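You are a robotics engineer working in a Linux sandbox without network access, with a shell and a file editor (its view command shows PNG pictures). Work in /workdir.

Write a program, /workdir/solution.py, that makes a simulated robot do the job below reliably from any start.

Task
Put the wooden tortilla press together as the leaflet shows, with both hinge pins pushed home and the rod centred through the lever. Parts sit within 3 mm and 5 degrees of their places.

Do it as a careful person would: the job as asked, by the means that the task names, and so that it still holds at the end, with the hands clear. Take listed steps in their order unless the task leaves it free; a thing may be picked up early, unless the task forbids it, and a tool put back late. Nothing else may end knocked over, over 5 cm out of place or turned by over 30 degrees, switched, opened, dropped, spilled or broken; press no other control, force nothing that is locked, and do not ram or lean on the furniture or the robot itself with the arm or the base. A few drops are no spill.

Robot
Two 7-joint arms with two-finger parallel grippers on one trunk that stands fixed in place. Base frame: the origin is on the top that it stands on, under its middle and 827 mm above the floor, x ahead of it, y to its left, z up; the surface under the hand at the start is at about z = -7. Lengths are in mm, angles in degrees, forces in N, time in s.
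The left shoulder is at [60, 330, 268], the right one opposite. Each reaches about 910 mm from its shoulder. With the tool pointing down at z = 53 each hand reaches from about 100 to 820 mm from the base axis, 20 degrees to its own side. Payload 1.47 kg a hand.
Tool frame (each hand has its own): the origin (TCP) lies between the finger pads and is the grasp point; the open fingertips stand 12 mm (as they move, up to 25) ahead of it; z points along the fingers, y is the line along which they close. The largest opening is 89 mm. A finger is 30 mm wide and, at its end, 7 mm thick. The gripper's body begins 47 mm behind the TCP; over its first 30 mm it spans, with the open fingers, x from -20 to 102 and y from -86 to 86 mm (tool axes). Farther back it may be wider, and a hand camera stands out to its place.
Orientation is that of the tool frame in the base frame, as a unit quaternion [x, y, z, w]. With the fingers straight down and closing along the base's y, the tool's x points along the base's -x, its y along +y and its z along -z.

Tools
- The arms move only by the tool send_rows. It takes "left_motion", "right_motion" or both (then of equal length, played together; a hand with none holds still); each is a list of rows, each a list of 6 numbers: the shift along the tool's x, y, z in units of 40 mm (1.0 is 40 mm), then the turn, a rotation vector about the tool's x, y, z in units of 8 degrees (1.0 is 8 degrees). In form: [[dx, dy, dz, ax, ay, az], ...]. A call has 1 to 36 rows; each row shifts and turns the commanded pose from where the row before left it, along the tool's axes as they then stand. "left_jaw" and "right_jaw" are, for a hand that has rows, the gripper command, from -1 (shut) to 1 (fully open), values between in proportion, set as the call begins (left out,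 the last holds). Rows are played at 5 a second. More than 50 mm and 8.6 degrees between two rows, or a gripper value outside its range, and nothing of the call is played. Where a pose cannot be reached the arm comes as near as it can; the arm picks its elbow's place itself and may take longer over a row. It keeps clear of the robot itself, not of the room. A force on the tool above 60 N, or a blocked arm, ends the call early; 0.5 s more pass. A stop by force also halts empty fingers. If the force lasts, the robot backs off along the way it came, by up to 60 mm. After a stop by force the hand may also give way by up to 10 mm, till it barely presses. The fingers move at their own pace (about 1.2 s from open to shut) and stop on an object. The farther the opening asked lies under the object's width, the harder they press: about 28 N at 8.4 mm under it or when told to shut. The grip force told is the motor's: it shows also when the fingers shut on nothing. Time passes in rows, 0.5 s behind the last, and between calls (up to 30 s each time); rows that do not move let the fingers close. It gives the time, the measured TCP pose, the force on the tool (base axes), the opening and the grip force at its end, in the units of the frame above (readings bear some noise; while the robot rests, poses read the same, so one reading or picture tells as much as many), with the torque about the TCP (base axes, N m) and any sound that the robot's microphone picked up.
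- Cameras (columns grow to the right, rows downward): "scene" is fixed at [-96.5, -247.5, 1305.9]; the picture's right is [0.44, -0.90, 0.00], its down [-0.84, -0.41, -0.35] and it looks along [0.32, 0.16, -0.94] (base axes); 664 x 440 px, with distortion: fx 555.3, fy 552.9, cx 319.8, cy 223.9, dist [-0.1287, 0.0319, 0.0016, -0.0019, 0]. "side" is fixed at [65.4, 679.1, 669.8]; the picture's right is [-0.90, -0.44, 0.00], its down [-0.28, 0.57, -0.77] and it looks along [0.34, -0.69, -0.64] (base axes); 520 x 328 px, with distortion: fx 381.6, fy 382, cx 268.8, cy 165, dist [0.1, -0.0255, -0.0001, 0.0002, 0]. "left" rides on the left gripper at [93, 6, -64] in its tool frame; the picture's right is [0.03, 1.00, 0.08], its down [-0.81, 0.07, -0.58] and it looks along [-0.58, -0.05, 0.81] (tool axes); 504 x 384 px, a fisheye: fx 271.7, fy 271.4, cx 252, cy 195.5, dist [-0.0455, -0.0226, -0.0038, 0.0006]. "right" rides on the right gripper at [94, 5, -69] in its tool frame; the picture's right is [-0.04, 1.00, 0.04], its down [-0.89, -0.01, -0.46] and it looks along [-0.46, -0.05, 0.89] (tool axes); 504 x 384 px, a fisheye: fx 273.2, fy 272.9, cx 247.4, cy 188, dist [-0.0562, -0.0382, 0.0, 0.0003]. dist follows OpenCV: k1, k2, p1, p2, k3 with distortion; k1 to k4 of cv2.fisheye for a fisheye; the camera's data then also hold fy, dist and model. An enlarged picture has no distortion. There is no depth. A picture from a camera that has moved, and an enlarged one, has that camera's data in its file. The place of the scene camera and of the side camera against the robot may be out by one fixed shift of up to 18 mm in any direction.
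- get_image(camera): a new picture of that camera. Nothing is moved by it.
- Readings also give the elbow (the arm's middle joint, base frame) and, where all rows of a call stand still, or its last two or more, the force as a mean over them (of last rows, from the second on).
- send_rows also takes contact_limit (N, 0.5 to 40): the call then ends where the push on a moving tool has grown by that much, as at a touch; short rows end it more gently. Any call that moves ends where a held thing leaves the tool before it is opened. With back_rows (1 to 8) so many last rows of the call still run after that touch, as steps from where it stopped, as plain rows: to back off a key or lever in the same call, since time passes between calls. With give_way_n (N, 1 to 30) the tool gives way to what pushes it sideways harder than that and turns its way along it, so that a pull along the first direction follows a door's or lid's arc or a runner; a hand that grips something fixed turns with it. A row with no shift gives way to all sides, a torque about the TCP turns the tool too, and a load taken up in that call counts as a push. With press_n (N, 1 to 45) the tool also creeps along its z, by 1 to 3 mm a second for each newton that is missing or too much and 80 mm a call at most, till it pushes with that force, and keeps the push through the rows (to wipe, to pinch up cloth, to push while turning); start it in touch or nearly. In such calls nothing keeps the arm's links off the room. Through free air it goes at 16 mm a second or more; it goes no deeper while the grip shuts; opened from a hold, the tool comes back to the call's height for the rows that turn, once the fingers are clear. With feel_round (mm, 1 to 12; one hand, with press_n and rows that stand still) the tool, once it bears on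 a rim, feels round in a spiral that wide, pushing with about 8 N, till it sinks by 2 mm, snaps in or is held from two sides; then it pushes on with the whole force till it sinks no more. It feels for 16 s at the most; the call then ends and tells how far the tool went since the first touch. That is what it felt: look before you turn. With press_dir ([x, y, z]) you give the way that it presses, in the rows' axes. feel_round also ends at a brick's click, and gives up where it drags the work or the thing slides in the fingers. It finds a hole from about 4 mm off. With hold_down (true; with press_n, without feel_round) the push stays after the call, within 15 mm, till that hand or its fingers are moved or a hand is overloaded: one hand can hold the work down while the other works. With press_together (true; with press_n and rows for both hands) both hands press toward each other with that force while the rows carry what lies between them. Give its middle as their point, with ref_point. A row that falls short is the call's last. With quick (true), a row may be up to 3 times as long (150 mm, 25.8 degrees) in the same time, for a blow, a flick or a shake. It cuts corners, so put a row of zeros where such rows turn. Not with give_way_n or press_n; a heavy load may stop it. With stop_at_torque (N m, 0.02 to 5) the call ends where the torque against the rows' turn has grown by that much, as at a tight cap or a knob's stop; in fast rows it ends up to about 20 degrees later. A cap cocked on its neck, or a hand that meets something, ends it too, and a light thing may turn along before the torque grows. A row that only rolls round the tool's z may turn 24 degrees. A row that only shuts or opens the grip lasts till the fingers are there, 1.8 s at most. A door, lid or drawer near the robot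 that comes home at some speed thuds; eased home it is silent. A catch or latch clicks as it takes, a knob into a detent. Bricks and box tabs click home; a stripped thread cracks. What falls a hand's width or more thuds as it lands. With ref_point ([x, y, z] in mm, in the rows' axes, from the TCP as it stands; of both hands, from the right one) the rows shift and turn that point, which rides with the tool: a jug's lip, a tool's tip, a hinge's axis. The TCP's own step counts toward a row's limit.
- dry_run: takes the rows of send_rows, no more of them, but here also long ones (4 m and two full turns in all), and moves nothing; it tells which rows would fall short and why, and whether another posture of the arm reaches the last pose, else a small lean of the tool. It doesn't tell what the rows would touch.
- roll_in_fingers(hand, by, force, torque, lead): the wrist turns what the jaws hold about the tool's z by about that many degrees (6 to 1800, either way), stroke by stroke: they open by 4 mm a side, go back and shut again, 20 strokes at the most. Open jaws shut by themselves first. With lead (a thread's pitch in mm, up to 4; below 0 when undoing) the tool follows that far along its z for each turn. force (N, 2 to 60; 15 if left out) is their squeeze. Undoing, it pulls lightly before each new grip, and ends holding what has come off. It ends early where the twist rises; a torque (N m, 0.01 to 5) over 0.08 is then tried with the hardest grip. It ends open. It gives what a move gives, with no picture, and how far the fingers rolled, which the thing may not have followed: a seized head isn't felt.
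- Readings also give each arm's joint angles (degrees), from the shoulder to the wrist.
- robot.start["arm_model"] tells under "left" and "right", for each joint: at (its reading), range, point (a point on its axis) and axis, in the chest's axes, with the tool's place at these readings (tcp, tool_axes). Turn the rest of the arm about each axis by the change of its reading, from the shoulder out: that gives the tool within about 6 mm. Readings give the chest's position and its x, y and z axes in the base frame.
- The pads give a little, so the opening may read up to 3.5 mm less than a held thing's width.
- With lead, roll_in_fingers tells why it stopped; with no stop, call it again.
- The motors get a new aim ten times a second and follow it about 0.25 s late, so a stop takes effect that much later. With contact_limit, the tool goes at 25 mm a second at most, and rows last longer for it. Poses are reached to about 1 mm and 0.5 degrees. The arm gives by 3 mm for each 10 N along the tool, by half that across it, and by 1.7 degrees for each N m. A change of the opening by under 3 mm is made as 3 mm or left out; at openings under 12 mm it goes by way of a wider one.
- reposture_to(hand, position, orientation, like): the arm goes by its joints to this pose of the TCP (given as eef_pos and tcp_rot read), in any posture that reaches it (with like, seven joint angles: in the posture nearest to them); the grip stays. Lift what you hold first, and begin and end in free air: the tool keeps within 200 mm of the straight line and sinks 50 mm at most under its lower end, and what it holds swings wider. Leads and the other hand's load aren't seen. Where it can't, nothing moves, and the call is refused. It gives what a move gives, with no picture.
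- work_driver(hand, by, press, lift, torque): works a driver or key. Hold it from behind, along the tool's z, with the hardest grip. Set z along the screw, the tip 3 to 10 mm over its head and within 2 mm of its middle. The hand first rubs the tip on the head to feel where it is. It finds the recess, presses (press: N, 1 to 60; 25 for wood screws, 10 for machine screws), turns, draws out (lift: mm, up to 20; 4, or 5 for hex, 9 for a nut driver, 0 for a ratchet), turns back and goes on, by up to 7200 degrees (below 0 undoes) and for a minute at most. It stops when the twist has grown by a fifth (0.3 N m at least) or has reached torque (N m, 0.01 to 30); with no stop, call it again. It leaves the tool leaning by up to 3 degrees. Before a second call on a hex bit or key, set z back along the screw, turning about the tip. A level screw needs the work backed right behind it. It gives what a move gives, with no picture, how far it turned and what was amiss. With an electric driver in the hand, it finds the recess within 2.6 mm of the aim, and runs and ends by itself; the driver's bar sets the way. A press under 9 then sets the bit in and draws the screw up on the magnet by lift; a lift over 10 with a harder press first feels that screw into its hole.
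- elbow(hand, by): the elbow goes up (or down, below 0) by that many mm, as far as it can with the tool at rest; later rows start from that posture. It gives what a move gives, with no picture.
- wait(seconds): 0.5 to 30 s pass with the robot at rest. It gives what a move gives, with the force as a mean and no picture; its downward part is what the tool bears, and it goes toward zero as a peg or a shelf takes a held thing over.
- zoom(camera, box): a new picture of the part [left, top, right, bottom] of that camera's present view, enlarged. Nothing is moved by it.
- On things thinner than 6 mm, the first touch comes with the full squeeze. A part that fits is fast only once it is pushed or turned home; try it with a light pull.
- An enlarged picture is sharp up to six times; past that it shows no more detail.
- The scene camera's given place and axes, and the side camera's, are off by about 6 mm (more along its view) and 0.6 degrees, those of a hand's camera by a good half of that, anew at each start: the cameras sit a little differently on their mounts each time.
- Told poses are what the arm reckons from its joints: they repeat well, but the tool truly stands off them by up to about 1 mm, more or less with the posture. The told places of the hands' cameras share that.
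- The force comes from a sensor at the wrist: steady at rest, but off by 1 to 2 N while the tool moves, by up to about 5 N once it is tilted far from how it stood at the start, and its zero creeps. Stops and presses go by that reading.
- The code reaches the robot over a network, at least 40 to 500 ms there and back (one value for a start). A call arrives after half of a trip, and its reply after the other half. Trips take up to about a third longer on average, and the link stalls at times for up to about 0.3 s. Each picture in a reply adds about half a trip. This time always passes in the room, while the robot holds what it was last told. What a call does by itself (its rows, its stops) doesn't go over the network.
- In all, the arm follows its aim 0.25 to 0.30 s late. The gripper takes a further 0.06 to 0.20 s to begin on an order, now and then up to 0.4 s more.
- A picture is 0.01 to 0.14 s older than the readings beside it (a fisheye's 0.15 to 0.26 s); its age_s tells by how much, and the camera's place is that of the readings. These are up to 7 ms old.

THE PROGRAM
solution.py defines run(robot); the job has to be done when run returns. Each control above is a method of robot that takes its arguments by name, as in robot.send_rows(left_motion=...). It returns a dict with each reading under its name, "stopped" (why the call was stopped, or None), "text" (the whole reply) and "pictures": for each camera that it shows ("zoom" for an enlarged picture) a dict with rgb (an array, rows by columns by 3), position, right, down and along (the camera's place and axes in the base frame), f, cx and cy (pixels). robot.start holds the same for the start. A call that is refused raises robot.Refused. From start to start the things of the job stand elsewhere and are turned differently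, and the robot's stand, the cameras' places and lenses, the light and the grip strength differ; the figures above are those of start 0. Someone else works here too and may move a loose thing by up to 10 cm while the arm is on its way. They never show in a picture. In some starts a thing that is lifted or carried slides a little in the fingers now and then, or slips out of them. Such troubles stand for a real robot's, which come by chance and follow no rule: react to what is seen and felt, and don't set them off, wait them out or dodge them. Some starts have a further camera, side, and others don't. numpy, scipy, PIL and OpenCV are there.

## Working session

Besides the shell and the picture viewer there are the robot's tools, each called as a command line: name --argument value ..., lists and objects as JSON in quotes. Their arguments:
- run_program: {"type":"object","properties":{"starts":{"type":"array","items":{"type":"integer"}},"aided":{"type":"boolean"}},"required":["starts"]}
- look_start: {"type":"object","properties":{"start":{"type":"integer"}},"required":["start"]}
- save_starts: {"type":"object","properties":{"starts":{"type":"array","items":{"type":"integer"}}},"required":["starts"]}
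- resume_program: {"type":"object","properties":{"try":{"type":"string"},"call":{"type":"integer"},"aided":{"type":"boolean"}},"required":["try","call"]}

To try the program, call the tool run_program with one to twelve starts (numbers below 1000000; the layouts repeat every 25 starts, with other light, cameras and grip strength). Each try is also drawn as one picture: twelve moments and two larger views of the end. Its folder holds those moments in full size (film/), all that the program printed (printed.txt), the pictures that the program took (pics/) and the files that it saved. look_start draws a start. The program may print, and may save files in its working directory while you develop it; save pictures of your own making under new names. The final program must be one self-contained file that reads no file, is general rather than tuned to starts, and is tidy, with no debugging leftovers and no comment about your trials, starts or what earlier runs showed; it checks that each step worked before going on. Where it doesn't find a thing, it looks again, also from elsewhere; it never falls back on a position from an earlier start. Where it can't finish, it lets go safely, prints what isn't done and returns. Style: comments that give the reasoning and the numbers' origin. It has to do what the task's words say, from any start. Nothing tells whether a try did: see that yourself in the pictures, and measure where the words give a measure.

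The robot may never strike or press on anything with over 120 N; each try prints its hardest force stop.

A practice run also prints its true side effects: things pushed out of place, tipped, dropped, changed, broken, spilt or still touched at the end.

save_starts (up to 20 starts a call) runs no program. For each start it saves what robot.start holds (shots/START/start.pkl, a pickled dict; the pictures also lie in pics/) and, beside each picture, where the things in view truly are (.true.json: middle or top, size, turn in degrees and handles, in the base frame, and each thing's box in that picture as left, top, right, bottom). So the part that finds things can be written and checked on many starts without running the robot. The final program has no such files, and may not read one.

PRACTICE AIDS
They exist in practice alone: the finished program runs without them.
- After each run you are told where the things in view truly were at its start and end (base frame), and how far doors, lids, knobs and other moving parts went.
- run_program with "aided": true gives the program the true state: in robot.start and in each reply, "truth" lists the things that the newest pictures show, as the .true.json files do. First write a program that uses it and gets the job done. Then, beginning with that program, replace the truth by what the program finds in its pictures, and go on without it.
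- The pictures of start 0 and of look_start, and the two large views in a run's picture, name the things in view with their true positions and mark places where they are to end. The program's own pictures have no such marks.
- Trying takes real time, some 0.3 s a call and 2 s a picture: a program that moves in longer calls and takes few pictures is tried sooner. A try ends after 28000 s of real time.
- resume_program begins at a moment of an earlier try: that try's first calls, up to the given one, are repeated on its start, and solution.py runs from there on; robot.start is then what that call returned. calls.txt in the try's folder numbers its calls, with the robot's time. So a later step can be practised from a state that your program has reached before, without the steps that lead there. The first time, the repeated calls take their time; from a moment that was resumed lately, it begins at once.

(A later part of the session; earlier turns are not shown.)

View /workdir/v/a.png

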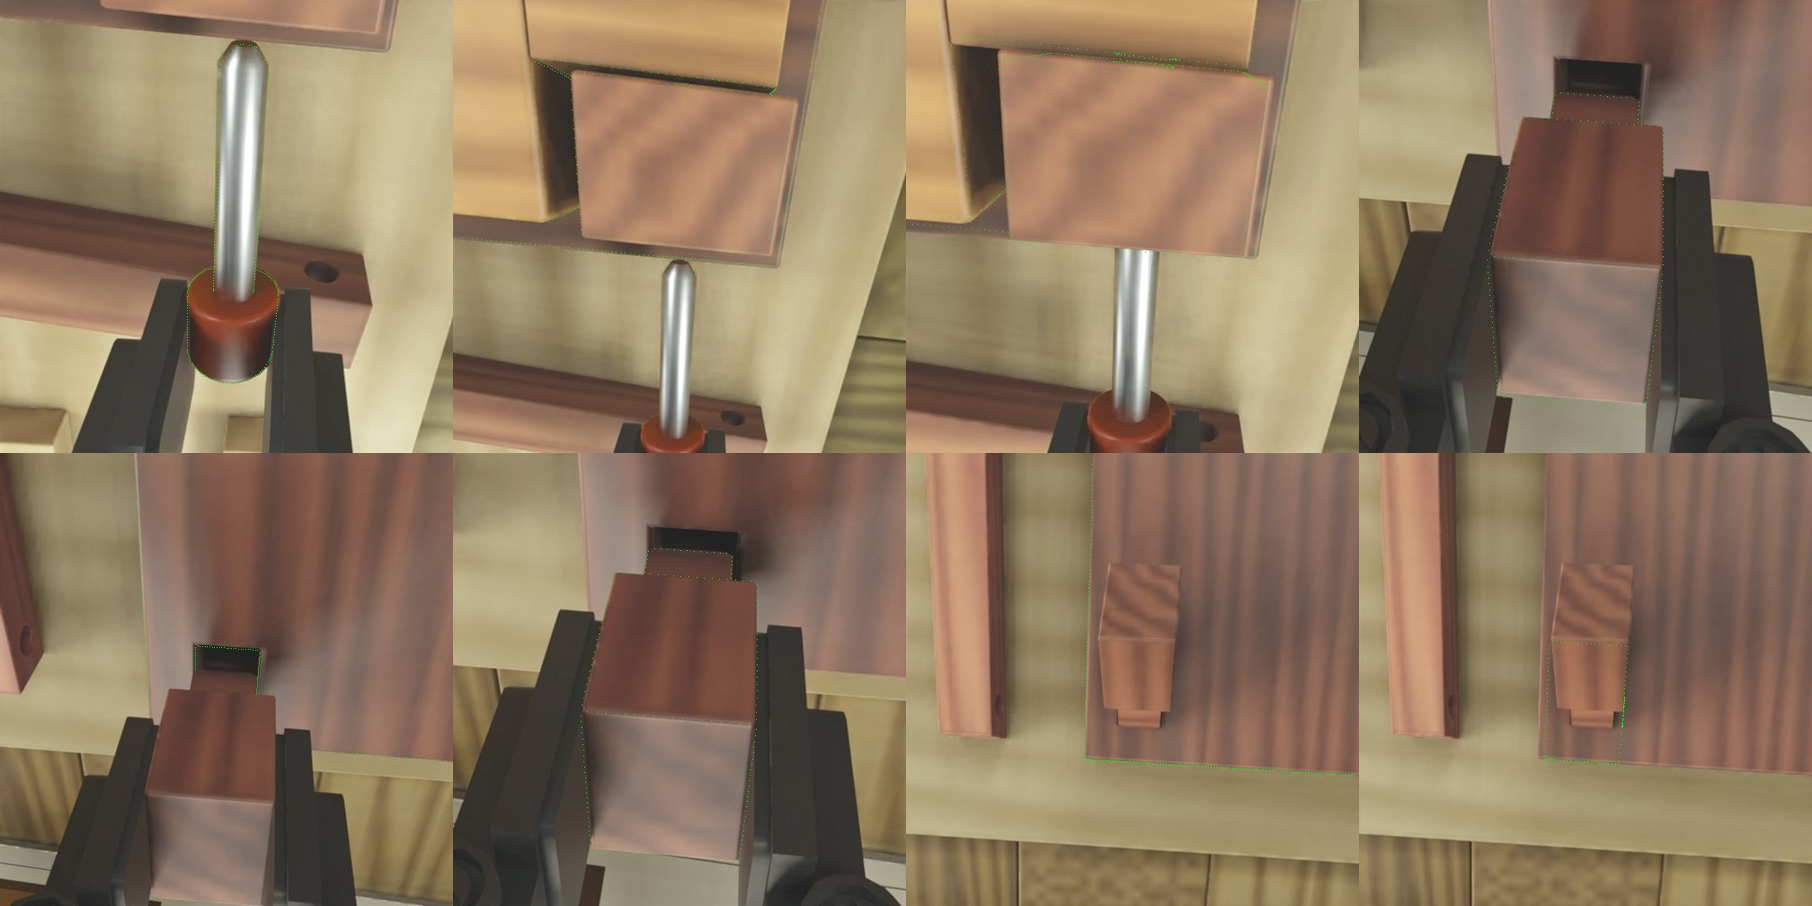

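```bash
cd /workdir && ls && wc -l src/*.py dev/*.py && cat build.py lg.sh && cat src/a_geom.py src/b_shapes.py
```

```text
build.py
dev
lg.sh
mont.py
pics
runs
shots
solution.py
src
start0
v
   76 src/a_geom.py
  263 src/b_shapes.py
   77 src/c_arm.py
  183 src/d_vision.py
  124 src/f_hand.py
  253 src/g_plan.py
  251 src/h_job.py
   19 dev/aided.py
   43 dev/ba0.py
   35 dev/base.py
   62 dev/cal.py
   29 dev/cal1.py
   39 dev/cal2.py
   54 dev/cal3.py
   61 dev/collect.py
   45 dev/dims.py
   20 dev/fixt.py
   26 dev/hooks.py
   68 dev/lib0.py
   70 dev/mvs0.py
   13 dev/pindim.py
   12 dev/px.py
    8 dev/t_box.py
   14 dev/t_ik.py
   18 dev/t_plan.py
   21 dev/t_rows.py
    3 dev/v_survey.py
 1887 total
import sys,glob,re
src=''.join(open(f).read() for f in sorted(glob.glob('/workdir/src/[a-y]_*.py')))
if 'final' in sys.argv:
    src=''.join(l for l in src.splitlines(True) if not l.rstrip().endswith('# dev'))
else:
    src="import os\nos.environ['OMP_NUM_THREADS']='1';os.environ['OPENBLAS_NUM_THREADS']='1'\n"+src+open('/workdir/dev/hooks.py').read()
    for a in sys.argv[1:]: src+=open(f'/workdir/dev/{a}.py').read()
open('/workdir/solution.py','w').write(src);compile(src,'solution.py','exec');print(len(src.splitlines()),'lines')
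#!/bin/bash
# compact log
grep -v -e ' swing' -e '  pic' $1/log.txt | grep -v -P 'glide.*F \[ ?-?[01]\.\d? +-?[01]\.\d? +-?[01]\.\d? *\].*None' | sed 's/  */ /g; s/\[ /[/g; s/-0\. /0 /g; s/0\. /0 /g' | cut -c1-170
import itertools
from collections import namedtuple

import cv2
import numpy as np
from scipy.ndimage import gaussian_filter1d, maximum_filter1d
from scipy.optimize import least_squares
from scipy.spatial.transform import Rotation

HANDS = ("left", "right")
X, Y, Z = np.eye(3)


# ---------------------------------------------------------------------------
# Poses: 4x4 matrices, lengths in mm, angles in degrees
# ---------------------------------------------------------------------------

def pose(axes=None, at=(0, 0, 0)):
    T = np.eye(4)
    if axes is not None:
        T[:3, :3] = axes
    T[:3, 3] = at
    return T


def shift(x=0.0, y=0.0, z=0.0):
    return pose(at=(x, y, z))


def turn(axis, degrees):
    return pose(Rotation.from_rotvec(np.asarray(axis) * np.radians(degrees)).as_matrix())


def nudge(step):
    """The pose of a shift (3 numbers) with a rotation vector in degrees (3 more)."""
    return pose(Rotation.from_rotvec(np.radians(step[3:6])).as_matrix(), step[:3])


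def inv(T):
    return pose(T[:3, :3].T, -T[:3, :3].T @ T[:3, 3])


def carry(T, points):
    return np.asarray(points, float) @ T[:3, :3].T + T[:3, 3]


def unit(v):
    return v / np.maximum(np.linalg.norm(v, axis=-1, keepdims=True), 1e-9)


def offset(A, B):
    """The nudge that takes pose A to pose B, in A's axes."""
    D = inv(A) @ B
    return np.r_[D[:3, 3], np.degrees(Rotation.from_matrix(D[:3, :3]).as_rotvec())]


def gap(A, B):
    """Distance and angle between two poses."""
    d = offset(A, B)
    return np.linalg.norm(d[:3]), np.linalg.norm(d[3:])


def raised(T, by):
    return shift(z=by) @ T


def angle(a, b):
    return np.degrees(np.arccos(np.clip(unit(a) @ unit(b), -1, 1)))


def lean(T):
    """How far a tool pose points away from straight down."""
    return angle(T[:3, 2], -Z)


DOWN = turn(Y, 180)  # the tool's axes with the fingers straight down


# ---------------------------------------------------------------------------
# Shapes
# ---------------------------------------------------------------------------

def box(x, y, z):
    """Low and high corner; each extent is (low, high), or one number for +- that much."""
    return np.array([(-e, e) if np.isscalar(e) else sorted(e) for e in (x, y, z)], float).T


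def dots(start, end, spacing=1.2):
    """Points along a line, short of its ends, with the line's direction."""
    start, end = np.array(start, float), np.array(end, float)
    count = max(2, int(np.linalg.norm(end - start) / spacing) - 1)
    points = np.linspace(start, end, count + 2)[1:-1]
    return np.c_[points, np.tile(unit(end - start), (count, 1))]


def box_distance(points, boxes):
    """Signed distance of each point to the nearest of some boxes."""
    out = np.abs(points[..., None, :] - boxes.mean(1)) - (boxes[:, 1] - boxes[:, 0]) / 2
    return (np.linalg.norm(np.maximum(out, 0), axis=-1) + np.minimum(out.max(-1), 0)).min(-1)


def behind(points, eye, boxes):
    """Which points some boxes hide from the eye."""
    way = eye - points
    way = np.where(np.abs(way) < 1e-9, 1e-9, way)
    t = (boxes[None] - points[:, None, None]) / way[:, None, None]
    enter, leave = t.min(2).max(2), t.max(2).min(2)
    return ((enter < leave) & (leave > 0) & (enter < 1)).any(1)


def placed(T, boxes):
    """Boxes at a pose as solids: for each its middle and its three half edges."""
    half = (boxes[:, 1] - boxes[:, 0]) / 2
    return np.concatenate([carry(T, boxes.mean(1))[:, None], half[:, :, None] * T[:3, :3].T], 1)


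def extent(solids, way=Z):
    """The least and the most that solids reach along a direction."""
    along = solids @ way
    half = np.abs(along[:, 1:]).sum(1)
    return (along[:, 0] - half).min(), (along[:, 0] + half).max()


def clearance(A, B, enough=30.0):
    """The gap between two sets of solids by the separating-axis test, below 0 in overlap."""
    apart = np.abs(A[:, None, 0] - B[:, 0]) - np.abs(A[:, None, 1:]).sum(2) - np.abs(B[:, 1:]).sum(1)
    i, j = np.nonzero(apart.max(2) < enough)
    if not len(i):
        return enough
    edges = np.concatenate([A[i, 1:], B[j, 1:]], 1)
    crossed = np.cross(edges[:, :3, None], edges[:, None, 3:]).reshape(-1, 9, 3)
    axes = unit(np.concatenate([edges, crossed], 1) + 1e-6)
    gaps = np.abs(axes @ (A[i, 0] - B[j, 0])[..., None])[..., 0] - np.abs(axes @ edges.transpose(0, 2, 1)).sum(2)
    return min(enough, gaps.max(1).min())


class Joinery:
    """A shape made of boxes. `bores` run along x: (half length, y, z, radius). `mortises`
    are flat boxes that mark rectangular openings in a top face."""

    def __init__(self, scale, boxes, bores=(), mortises=(), paint=None, rounding=1.0):
        self.boxes = np.array(boxes) * scale
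        self.paint = paint and (paint[0], paint[1] * scale)
        found = [self._creases(b, rounding) for b in self.boxes]
        for low, high in np.array(mortises).reshape(-1, 2, 3) * scale:
            corners = [low, (high[0], *low[1:]), high, (low[0], *high[1:])]
            found += [dots(corners[i - 1], corners[i], 0.6) for i in range(4)]
        phi = np.radians(np.arange(0, 360, 10))
        for half, y, z, radius in np.array(bores).reshape(-1, 4) * scale:
            for x in (-half, half):
                found.append(np.c_[0 * phi + x, y + radius * np.cos(phi), z + radius * np.sin(phi),
                                   0 * phi, -np.sin(phi), np.cos(phi)])
        self.lines = np.vstack(found)
        self.cores = self.boxes + (0.29 * rounding + 0.02) * np.array([[1], [-1]])

    def _creases(self, corners, rounding):
        """A box's edges, less the stretches where it merges with another: round a real
        crease one or three of the four quadrants are wood. An edge rounded by some radius
        shows 0.29 of that inside both faces."""
        found = []
        for axis, first, second in itertools.product(range(3), (0, 1), (0, 1)):
            u, v = (axis + 1) % 3, (axis + 2) % 3
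            ends = corners.copy()
            ends[:, u], ends[:, v] = corners[first, u], corners[second, v]
            line = dots(*ends)
            filled = sum(box_distance(line[:, :3] + a * np.eye(3)[u] + b * np.eye(3)[v], self.boxes) < 0
                         for a in (-0.1, 0.1) for b in (-0.1, 0.1))
            line[filled == 1, u] += 0.29 * rounding * (1 - 2 * first)
            line[filled == 1, v] += 0.29 * rounding * (1 - 2 * second)
            found.append(line[filled % 2 == 1])
        return np.vstack(found)

    def outline(self, eye):
        """Rows of point and direction for the edges seen from the eye."""
        return self.lines[~behind(self.lines[:, :3], eye, self.cores)]


class Turned:
    """A shape turned about x, from its profile of (x, radius)."""

    def __init__(self, scale, profile, boxes, paint=None):
        self.profile = np.array(profile, float) * scale
        self.boxes = np.array(boxes) * scale
        self.paint = paint and (paint[0], paint[1] * scale)

    def outline(self, eye):
        """The silhouette: where each cone of the profile turns away from the eye, and the
        arcs of the rims that join those lines."""
        away, bearing = np.hypot(eye[1], eye[2]), np.arctan2(eye[2], eye[1])
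        steps = np.diff(self.profile, axis=0)
        x, radius = self.profile[:-1].T
        facing = (radius + steps[:, 1] / np.maximum(steps[:, 0], 1e-6) * (eye[0] - x)) / away
        limb = np.arccos(np.clip(facing, -1, 1))
        found = [np.empty((0, 6))]
        for i, side in itertools.product(range(len(steps)), (-1, 1)):
            phi = bearing + side * limb[i]
            if abs(facing[i]) < 1:
                found.append(dots(*[(a, r * np.cos(phi), r * np.sin(phi))
                                    for a, r in self.profile[i:i + 2]], 0.7))
            if i:
                count = int(abs(limb[i] - limb[i - 1]) * radius[i] / 0.5)
                arc = bearing + side * np.linspace(limb[i - 1], limb[i], count + 2)[1:-1]
                found.append(np.c_[0 * arc + x[i], radius[i] * np.cos(arc), radius[i] * np.sin(arc),
                                   0 * arc, -np.sin(arc), np.cos(arc)])
        lines = np.vstack(found)
        ray = lines[:, None, :3] + unit(eye - lines[:, :3])[:, None] * np.arange(1, 60, 2.0)[:, None]
        skin = np.interp(ray[..., 0], *self.profile.T, left=0, right=0)
        return lines[(np.hypot(ray[..., 1], ray[..., 2]) > skin - 0.2).all(1)]


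class Blocks:
    """A shape that is only ever in the way."""

    def __init__(self, boxes):
        self.boxes = np.array(boxes)


class Lines:
    """Edges that are always in sight."""

    paint = None

    def __init__(self, segments):
        self.lines = np.vstack([dots(a, b, 0.5) for a, b in segments])

    def outline(self, eye):
        return self.lines


class Thing:
    """A shape at a pose."""

    def __init__(self, kind, shape, T):
        self.kind, self.shape, self.T = kind, shape, T

    def at(self, T):
        return Thing(self.kind, self.shape, T)

    def solids(self):
        return placed(self.T, self.shape.boxes)

    def hides(self, points, eye):
        back = inv(self.T)
        return behind(carry(back, points), carry(back, eye), self.shape.boxes + [[0.3], [-0.3]])


class Group:
    """Several things as one shape, in the frame of the first."""

    paint = None

    def __init__(self, things):
        self.things = [t.at(inv(things[0].T) @ t.T) for t in things]

    def outline(self, eye):
        found = []
        for thing in self.things:
            lines = thing.shape.outline(carry(inv(thing.T), eye))
            lines = np.c_[carry(thing.T, lines[:, :3]), lines[:, 3:] @ thing.T[:3, :3].T]
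            found.append(lines[~hidden(lines[:, :3], eye, [t for t in self.things if t is not thing])])
        return np.vstack(found)


def hidden(points, eye, things):
    """Which points some things hide. The sight lines begin 2 mm toward the eye, or a
    thing's own support would hide its foot."""
    lifted = points + 2 * unit(eye - points)
    found = np.zeros(len(points), bool)
    for thing in things:
        found |= thing.hides(lifted, eye)
    return found


RED, STEEL = 0, 1


def make_shapes(s):
    """The press's parts, measured in enlarged pictures. A kit's sizes all go with one
    factor s (1 for a 270 mm base). In the finished press all parts have the base's axes:
    x across, y toward the hinge, z up. Each origin is the middle of the part's extent."""
    return {
        "base": Joinery(s, [box(90, 135, 15)], mortises=[
            box((side * a, side * b), y, (15, 15)) for side in (-1, 1)
            for a, b, y in ((59.6, 76.4, (100.1, 120.9)), (16.3, 29.2, (-124.5, -99.4)))]),
        "short post": Joinery(s, [box(12, 17, (-6, 24)), box(8, 10, (-22, -6)), box(6, 8, (-24, -22))],
                              [(12, 0, 7.3, 4.6)]),
        "tall post": Joinery(s, [box(10, 17, (-28, 46)), box(6, 12, (-44, -28)), box(4, 10, (-46, -44))],
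                             [(10, 0, 29.4, 4.6)]),
        "plate": Joinery(s, [box(80, (-104.5, 65), (-23, 1)), box(55, (65, 104.5), (-23, 1)),
                             box(60, (-34.5, -6.5), (1, 23))], [(55, 89.6, -9.7, 4.6)], rounding=1.5),
        "lever": Joinery(s, [box(11.5, (-123.5, 49), 11), box(10.7, (49, 122.7), 10.2)],
                         [(11.5, -110, 0, 4.5)], paint=(RED, box(7, (55, 118), (11, 11)))),
        "pin": Turned(s, [(-32.8, 0), (-32.8, 5.9), (-31.9, 8), (-29.8, 8.85), (-15.6, 8.85), (-15.6, 3.92),
                          (29.8, 3.92), (32.8, 1.8), (32.8, 0)],
                      [box((-32.8, -15.6), 9, 9), box((-15.6, 32.8), 4, 4)], (RED, box((-30, -18), 6, 0))),
        "rod": Turned(s, [(-47, 0), (-47, 1.8), (-44, 3.92), (44, 3.92), (47, 1.8), (47, 0)],
                      [box(47, 4, 4)], (STEEL, box(42, 2, 0))),
        # The board's top is its z = 0; on it are fixed four sockets and four cradles.
        "board": Joinery(s, [box(390, 165, (-10, 0))] + [
            box(wide, deep, (0, high)) + (x, y, 0) for xs, y, wide, deep, high in (
                ((240, 325), 115, 15.5, 17.5, 15), ((240, 325), 25, 13.5, 19.5, 15),
                ((250, 310), -130, 4, 11, 15), ((270,), -60, 4, 11, 10), ((-240,), 135, 4, 11, 10))
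            for x in xs]),
        # An A3 sheet: x along its foot, y up its face.
        "leaflet": Joinery(1, [box(210, (0, 297), (-2, 0))]),
    }


def fingertip(width):
    """How far the fingertips stand ahead of the TCP: they swing on 52 mm links that are
    upright at an opening of 20 mm."""
    return 25.3 - 52 + np.sqrt(52 ** 2 - (width / 2 - 10) ** 2)


def finger_boxes(width):
    """Pads, their backing, and the links up to the gripper's body, in the tool frame."""
    w, tip = width / 2, fingertip(width)
    return np.array([b for side in (-1, 1) for b in (
        box(15.3, (side * w, side * (w + 7.5)), (tip - 39, tip)),
        box(8, (side * w, side * (w + 15)), (tip - 45, tip - 9)),
        box(14, (side * w, side * (w + 17)), (tip - 75, tip - 39)),
        box(8, (side * w, side * (w + 28)), (tip - 80, tip - 46)),
        box(8, (side * w, side * min(w + 51, 87)), (tip - 90, tip - 56)))])


def gripper_in_sight(T, width):
    """What a hand's camera can see of its own gripper."""
    return Thing("gripper", Blocks([*(finger_boxes(width) + [[-0.7], [0.7]]), box((-20, 32), 51, (-90, -46))]), T)


def open_finger_outline(width):
    """The open fingers' silhouette as a hand camera sees it (tool frame), fitted once
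    together with views of the base from many sides."""
    def at(x, y, z, side):
        return x, side * (width / 2 + y), z
    return Lines([(at(*a, side), at(*b, side)) for side in (-1, 1) for a, b in (
        ((15, 7.77, 8.5), (15, 7.77, 1.5)), ((6.88, 14.82, -1.5), (6.88, 14.82, -17.5)),
        ((10, 0.86, 12.18), (-10, 0.86, 12.18)), ((-16.36, 0.86, 7.5), (-16.36, 0.86, -12.5)),
        ((14.18, 2.4, 11.66), (14.18, 7.2, 11.66)))])
```

```bash
cd /workdir && cat src/c_arm.py src/d_vision.py
```

```text
# ---------------------------------------------------------------------------
# Arm kinematics
# ---------------------------------------------------------------------------

class Arm:
    """Kinematics from robot.start["arm_model"]. Left to itself the elbow wanders low and
    into joint limits, so each posture is chosen here and handed to reposture_to."""

    SWIVELS = np.arange(-75.0, 76.0, 15.0)  # tried values of joint 3, the spare freedom

    def __init__(self, model, chest):
        self.at = np.array(model["at"])
        self.low, self.high = np.array(model["range"]).T
        self.points = carry(chest, model["point"])
        self.axes = unit(np.array(model["axis"])) @ chest[:3, :3].T
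        self.tool = chest @ pose(np.array(model["tool_axes"]).T, model["tcp"])
        self.cross = np.array([np.cross(np.eye(3), a) for a in self.axes])

    def forward(self, q):
        """Tool poses, joint places and joint axes for a batch of postures."""
        phi = np.radians(np.atleast_2d(q) - self.at)[:, :, None, None]
        spins = np.eye(3) + np.sin(phi) * self.cross + (1 - np.cos(phi)) * (self.cross @ self.cross)
        R, t = np.tile(np.eye(3), (len(phi), 1, 1)), np.zeros((len(phi), 3))
        points, axes = [], []
        for j in range(7):
            points.append(R @ self.points[j] + t)
            axes.append(R @ self.axes[j])
            R = R @ spins[:, j]
            t = points[j] - R @ self.points[j]
        T = np.tile(np.eye(4), (len(phi), 1, 1))
        T[:, :3, :3], T[:, :3, 3] = R, t
        return T @ self.tool, np.stack(points, 1), np.stack(axes, 1)

    def toward(self, q, goal, rounds):
        """Newton steps from a batch of postures to a tool pose, with joint 3 held."""
        free = [0, 1, 3, 4, 5, 6]
        q = q.copy()
        for _ in range(rounds):
            T, points, axes = self.forward(q)
            twist = Rotation.from_matrix(goal[:3, :3] @ T[:, :3, :3].transpose(0, 2, 1)).as_rotvec()
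            error = np.c_[(goal[:3, 3] - T[:, :3, 3]) / 300, twist]  # 300 mm weigh as a radian
            if np.abs(error).max() < 1e-4:
                break
            J = np.concatenate([np.cross(axes, T[:, None, :3, 3] - points) / 300, axes], 2)[:, free]
            step = np.linalg.solve(J @ J.transpose(0, 2, 1) + 1e-3 * np.eye(6), J @ error[..., None])[..., 0]
            q[:, free] += np.degrees(step / np.maximum(1, np.abs(step).max(1, keepdims=True) / 0.5))
        return q, np.abs(error).max(1) < 3e-3

    def solve(self, path, near=None):
        """The best postures in which to pass the poses of `path` in turn, and their cost;
        (None, inf) if there are none. `near` favours little joint travel."""
        reach = path[0][:2, 3] - self.points[0, :2]
        bearing = np.degrees(np.arctan2(reach[1], reach[0])) * self.axes[0, 2]
        q = np.array([[bearing - 0.8 * s, -15, s, 110, 0, 70, roll]
                      for s in self.SWIVELS for roll in (-90, 90)])
        cost = np.zeros(len(q))
        postures = []
        for goal in path:
            q, reached = self.toward(q, goal, 8 if postures else 25)
            q = q if postures else (q + 180) % 360 - 180
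            postures.append(q)
            margin = np.minimum(q - self.low, self.high - q)
            joints = self.forward(q)[1]
            elbow = joints[:, 3] - self.points[0]
            inward = np.maximum(0, -elbow[:, 1] * np.sign(self.points[0, 1]) - 120)
            # Joint 4 under 30 degrees is an almost stretched arm, where rows go astray; from
            # 166 on the arm is folded onto itself.
            here = (np.maximum(0, 1 - margin / 45) ** 2).sum(1) * 3 + (q[:, 2] / 70) ** 2 \
                + (inward / 150) ** 2 + np.maximum(0, (55 - q[:, 3]) / 20) ** 2
            good = reached & (margin.min(1) > 7) & (q[:, 3] > 30) & (q[:, 3] < 160) & (joints[:, 3, 2] > 270)
            cost = np.maximum(cost, np.where(good, here, np.inf))
        if near is not None:
            cost = cost + np.abs(postures[0] - near).max(1) / 200
        best = cost.argmin()
        return (np.array(postures)[:, best], cost[best]) if np.isfinite(cost[best]) else (None, np.inf)


# ---------------------------------------------------------------------------
# Fitting shapes to the edges in pictures
# ---------------------------------------------------------------------------

def camera_pose(picture):
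    axes = np.stack([picture["right"], picture["down"], picture["along"]], 1)
    return pose(Rotation.from_matrix(axes).as_matrix(), picture["position"])


class View:
    """An enlarged (so undistorted) picture from a hand's camera."""

    # Brightness and two colour differences of the logarithm: shade drops out of the last
    # two, and they count double because the wood's grain is mostly in the first.
    MIX = np.array([[0.3, 0.5, 0.2], [2.0, -2.0, 0.0], [0.0, 1.2, -1.2]], np.float32)

    def __init__(self, picture, T, near=()):
        self.T, self.near, self.f = T, list(near), picture["f"]  # near: the gripper and its load
        self.centre = np.array([picture["cx"], picture["cy"]]) - 0.5  # told from the pixel's corner
        self.rgb = picture["rgb"]  # dev
        self.image = np.log(picture["rgb"].astype(np.float32) + 15) @ self.MIX.T

    def pixels(self, points):
        p = carry(inv(self.T), points)
        return p[..., :2] / np.maximum(p[..., 2:], 1.0) * self.f + self.centre

    def shows(self, points, others=()):
        """Which points are in the frame and hidden neither by the hand nor by a thing."""
        uv = self.pixels(points)
        seen = ((uv > 5) & (uv < np.array(self.image.shape[1::-1]) - 6)).all(1)
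        seen[seen] = ~hidden(points[seen], self.T[:3, 3], self.near + list(others))
        return seen

    def sample(self, uv):
        grid = uv.reshape(len(uv), -1, 2).astype(np.float32)
        values = cv2.remap(self.image, grid, None, cv2.INTER_LINEAR, borderMode=cv2.BORDER_REPLICATE)
        return values.reshape(uv.shape[:-1] + (3,))


def paints(colours):
    """How red and how steel-grey colours are, 0 to 1. The reddest wood has about 2.3 times
    as much red as green, the paint 3 times and more; no wood is colourless."""
    red = np.clip(colours[..., 1] - np.maximum(colours[..., 2], 0) - 1.0, 0, 1)
    steel = np.clip(1.5 - (np.abs(colours[..., 1]) / 2 + np.abs(colours[..., 2])) / 0.25, 0, 1)
    return np.stack([red, steel], -1)


class Evidence:
    """For points on a shape's outline, how sharp an edge the pictures show at each
    distance across it."""

    def __init__(self, shape, T, views, reach, others=(), most=260):
        self.bin = min(0.1, reach / 30)
        self.across = np.arange(-round(reach / self.bin), round(reach / self.bin) + 1) * self.bin
        parts = [self._look(shape, T, view, reach, others, most) for view in views]
        parts = [p for p in parts if p] or [(np.empty((0, 3)),) * 2 + (np.empty(0), np.empty((0, len(self.across))))]
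        self.points, self.normals, self.pixel, self.edges = (np.concatenate(p) for p in zip(*parts))

    def _look(self, shape, T, view, reach, others, most):
        eye = carry(inv(T), view.T[:3, 3])
        lines = shape.outline(eye)
        lines = lines[view.shows(carry(T, lines[:, :3]), others)]
        normals = np.cross(unit(lines[:, :3] - eye), lines[:, 3:])
        keep = np.flatnonzero(np.linalg.norm(normals, axis=1) > 0.25)  # not seen end on
        if len(keep) < 6:
            return None
        keep = keep[np.linspace(0, len(keep) - 1, min(most, len(keep))).astype(int)]
        points, normals = lines[keep, :3], unit(normals[keep])
        uv = view.pixels(carry(T, points))
        along = unit(view.pixels(carry(T, points + 0.1 * lines[keep, 3:])) - uv)
        across = along[:, ::-1] * [1, -1]
        per_mm = ((view.pixels(carry(T, points + 0.1 * normals)) - uv) * across).sum(1) / 0.1
        across, pixel = across * np.sign(per_mm)[:, None], 1 / np.abs(per_mm)
        span = int(reach / pixel.min()) + 7
        grid = uv[:, None, None] + np.arange(-span, span + 1)[:, None, None] * across[:, None, None] \
            + np.arange(-3, 4, 1.5)[:, None] * along[:, None, None]
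        profile = view.sample(grid).mean(2)
        # Grain and shadows are soft: what is as steep at three times the blur is no edge.
        fine, soft = (np.linalg.norm(gaussian_filter1d(profile, blur, axis=1, order=1, mode="nearest"), axis=2)
                      for blur in (0.9, 2.7))
        before, here, after = fine[:, :-2], fine[:, 1:-1], fine[:, 2:]
        i, k = np.nonzero((here >= before) & (here > after))
        bend = np.minimum(before[i, k] - 2 * here[i, k] + after[i, k], -1e-9)
        place = (k + 1 - span + 0.5 * (before[i, k] - after[i, k]) / bend) * pixel[i]
        sharp = np.maximum(here[i, k] - soft[i, k + 1], 0) ** 2
        column = np.round((place - self.across[0]) / self.bin).astype(int)
        inside = (column >= 0) & (column < len(self.across))
        edges = np.zeros((len(points), len(self.across)), np.float32)
        edges[i[inside], column[inside]] = (sharp / (sharp + 0.02 ** 2))[inside]  # half at a 10 % step
        return points, normals, pixel, edges

    def slopes(self, about):
        """How far each point moves across its edge per mm, per degree and per % of size."""
        arm = self.points - about
        return np.c_[self.normals, np.radians(np.cross(arm, self.normals)), (arm * self.normals).sum(1) / 100]

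    def near(self, tolerance):
        return maximum_filter1d(self.edges, 2 * round(tolerance / self.bin) + 1, axis=1)

    def score(self, tolerance):
        """The share of the outline that lies on edges, less the share that would by chance."""
        if len(self.points) < 15:
            return 0.0
        near = self.near(tolerance)
        chance = near[:, np.abs(self.across) > 2 * tolerance].mean()
        return float((near[:, len(self.across) // 2].mean() - chance) / (1 - chance))

    def search(self, slopes, random):
        """The step, in units of its spread, that puts most points on edges: a cloud of
        guesses that is drawn together round its best."""
        some = np.linspace(0, len(slopes) - 1, min(450, len(slopes))).astype(int)
        moves = (slopes[some] / self.bin).astype(np.float32)
        size = np.sqrt((slopes ** 2).sum(1).mean())
        guesses = random.normal(size=(4000, slopes.shape[1]))
        guesses[0] = 0
        for scatter in (0.4, 0.25, 0.15, 0.08, 0.04):
            tolerance = max(0.6 * scatter * size, 0.7 * np.median(self.pixel))
            table = gaussian_filter1d(self.near(tolerance)[some], tolerance / self.bin / 2, axis=1)
            table[:, [0, -1]] = table.mean(1, keepdims=True)
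            columns = guesses.astype(np.float32) @ moves.T + len(self.across) / 2
            columns = np.clip(columns, 0, len(self.across) - 1).astype(np.int32)
            merit = table[np.arange(len(some)), columns].mean(1) - 0.002 * (guesses ** 2).sum(1)
            best = guesses[np.argsort(-merit)[:40]]
            guesses = np.repeat(best, 30, 0)
            guesses += scatter * random.normal(size=guesses.shape) * random.random((len(guesses), 1))
        return best[0]

    def settle(self, slopes, step, home, window):
        """Robust least squares from `step` onto the nearest edges, held lightly at `home`."""
        rows = np.arange(len(slopes))
        for narrow in (1.0, 0.7, 0.5, 0.4):
            width = np.maximum(window * narrow, self.pixel)
            off = self.across - (slopes @ step)[:, None]
            column = (self.edges * np.exp(-0.5 * (off / width[:, None]) ** 2)).argmax(1)
            found, sharp = self.across[column], self.edges[rows, column]
            for _ in range(3):
                # Neighbouring points err alike, so each counts as if good to 0.5 mm + 2 pixels.
                weight = sharp / (1 + ((found - slopes @ step) / width) ** 2) ** 2 / (0.5 + 2 * self.pixel) ** 2
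                step = np.linalg.solve((slopes.T * weight) @ slopes + np.eye(len(step)),
                                       (slopes.T * weight) @ found + home)
        return step


def freedom(T, frame, shifts, turns, size=0.0):
    """Spreads (mm along and degrees about the axes of `frame`, % of size) as the columns
    of the steps that a shape at pose T may take."""
    axes = T[:3, :3].T @ frame[:3, :3]
    steps = np.zeros((7, 7))
    steps[:3, :3], steps[3:6, 3:6], steps[6, 6] = axes * shifts, axes * turns, size
    return steps


Fit = namedtuple("Fit", "T score size")


def fit(shape, T, views, spread, others=(), about=(0, 0, 0), tolerance=0.6, search=True, most=260):
    """Move a shape from pose T, within `spread` about its point `about`, onto the edges in
    the views. Gives its pose, its score (0 chance, 1 all edges there) and a size factor."""
    random = np.random.default_rng(0)
    gone, about, size = np.zeros(spread.shape[1]), np.array(about, float), 1.0
    for rough in ([True] if search else []) + [False]:
        reach = 5 * tolerance + (3 * np.abs(spread[:3]).max() + 1.5 * np.abs(spread[3:6]).max()) * rough
        seen = Evidence(shape, T, views, reach, others, most)
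        if len(seen.points) < 15:
            return Fit(T, 0.0, 1.0)
        slopes = seen.slopes(about) @ spread
        step = seen.search(slopes, random) if rough else np.r_[np.zeros(len(gone) - 1), gone[-1]]
        step = seen.settle(slopes, step, -np.r_[gone[:-1], 0], 1.6 * tolerance)
        move = spread @ step
        T, size = T @ pose(at=about) @ nudge(move) @ pose(at=-about), 1 + move[6] / 100
        gone = np.r_[gone[:-1] + step[:-1], step[-1]]
    return Fit(T, Evidence(shape, T, views, 6 * tolerance, others, most).score(tolerance), size)


def painted(shape, T, views, others=()):
    """How well the shape's red or steel patch shows its colour, 0 to 1."""
    which, patch = shape.paint
    points = carry(T, np.linspace(*patch, 9))
    values = [paints(v.sample(v.pixels(points)))[v.shows(points, others), which] for v in views]
    values = np.concatenate(values)
    return float(values.mean()) if len(values) else 0.0
```

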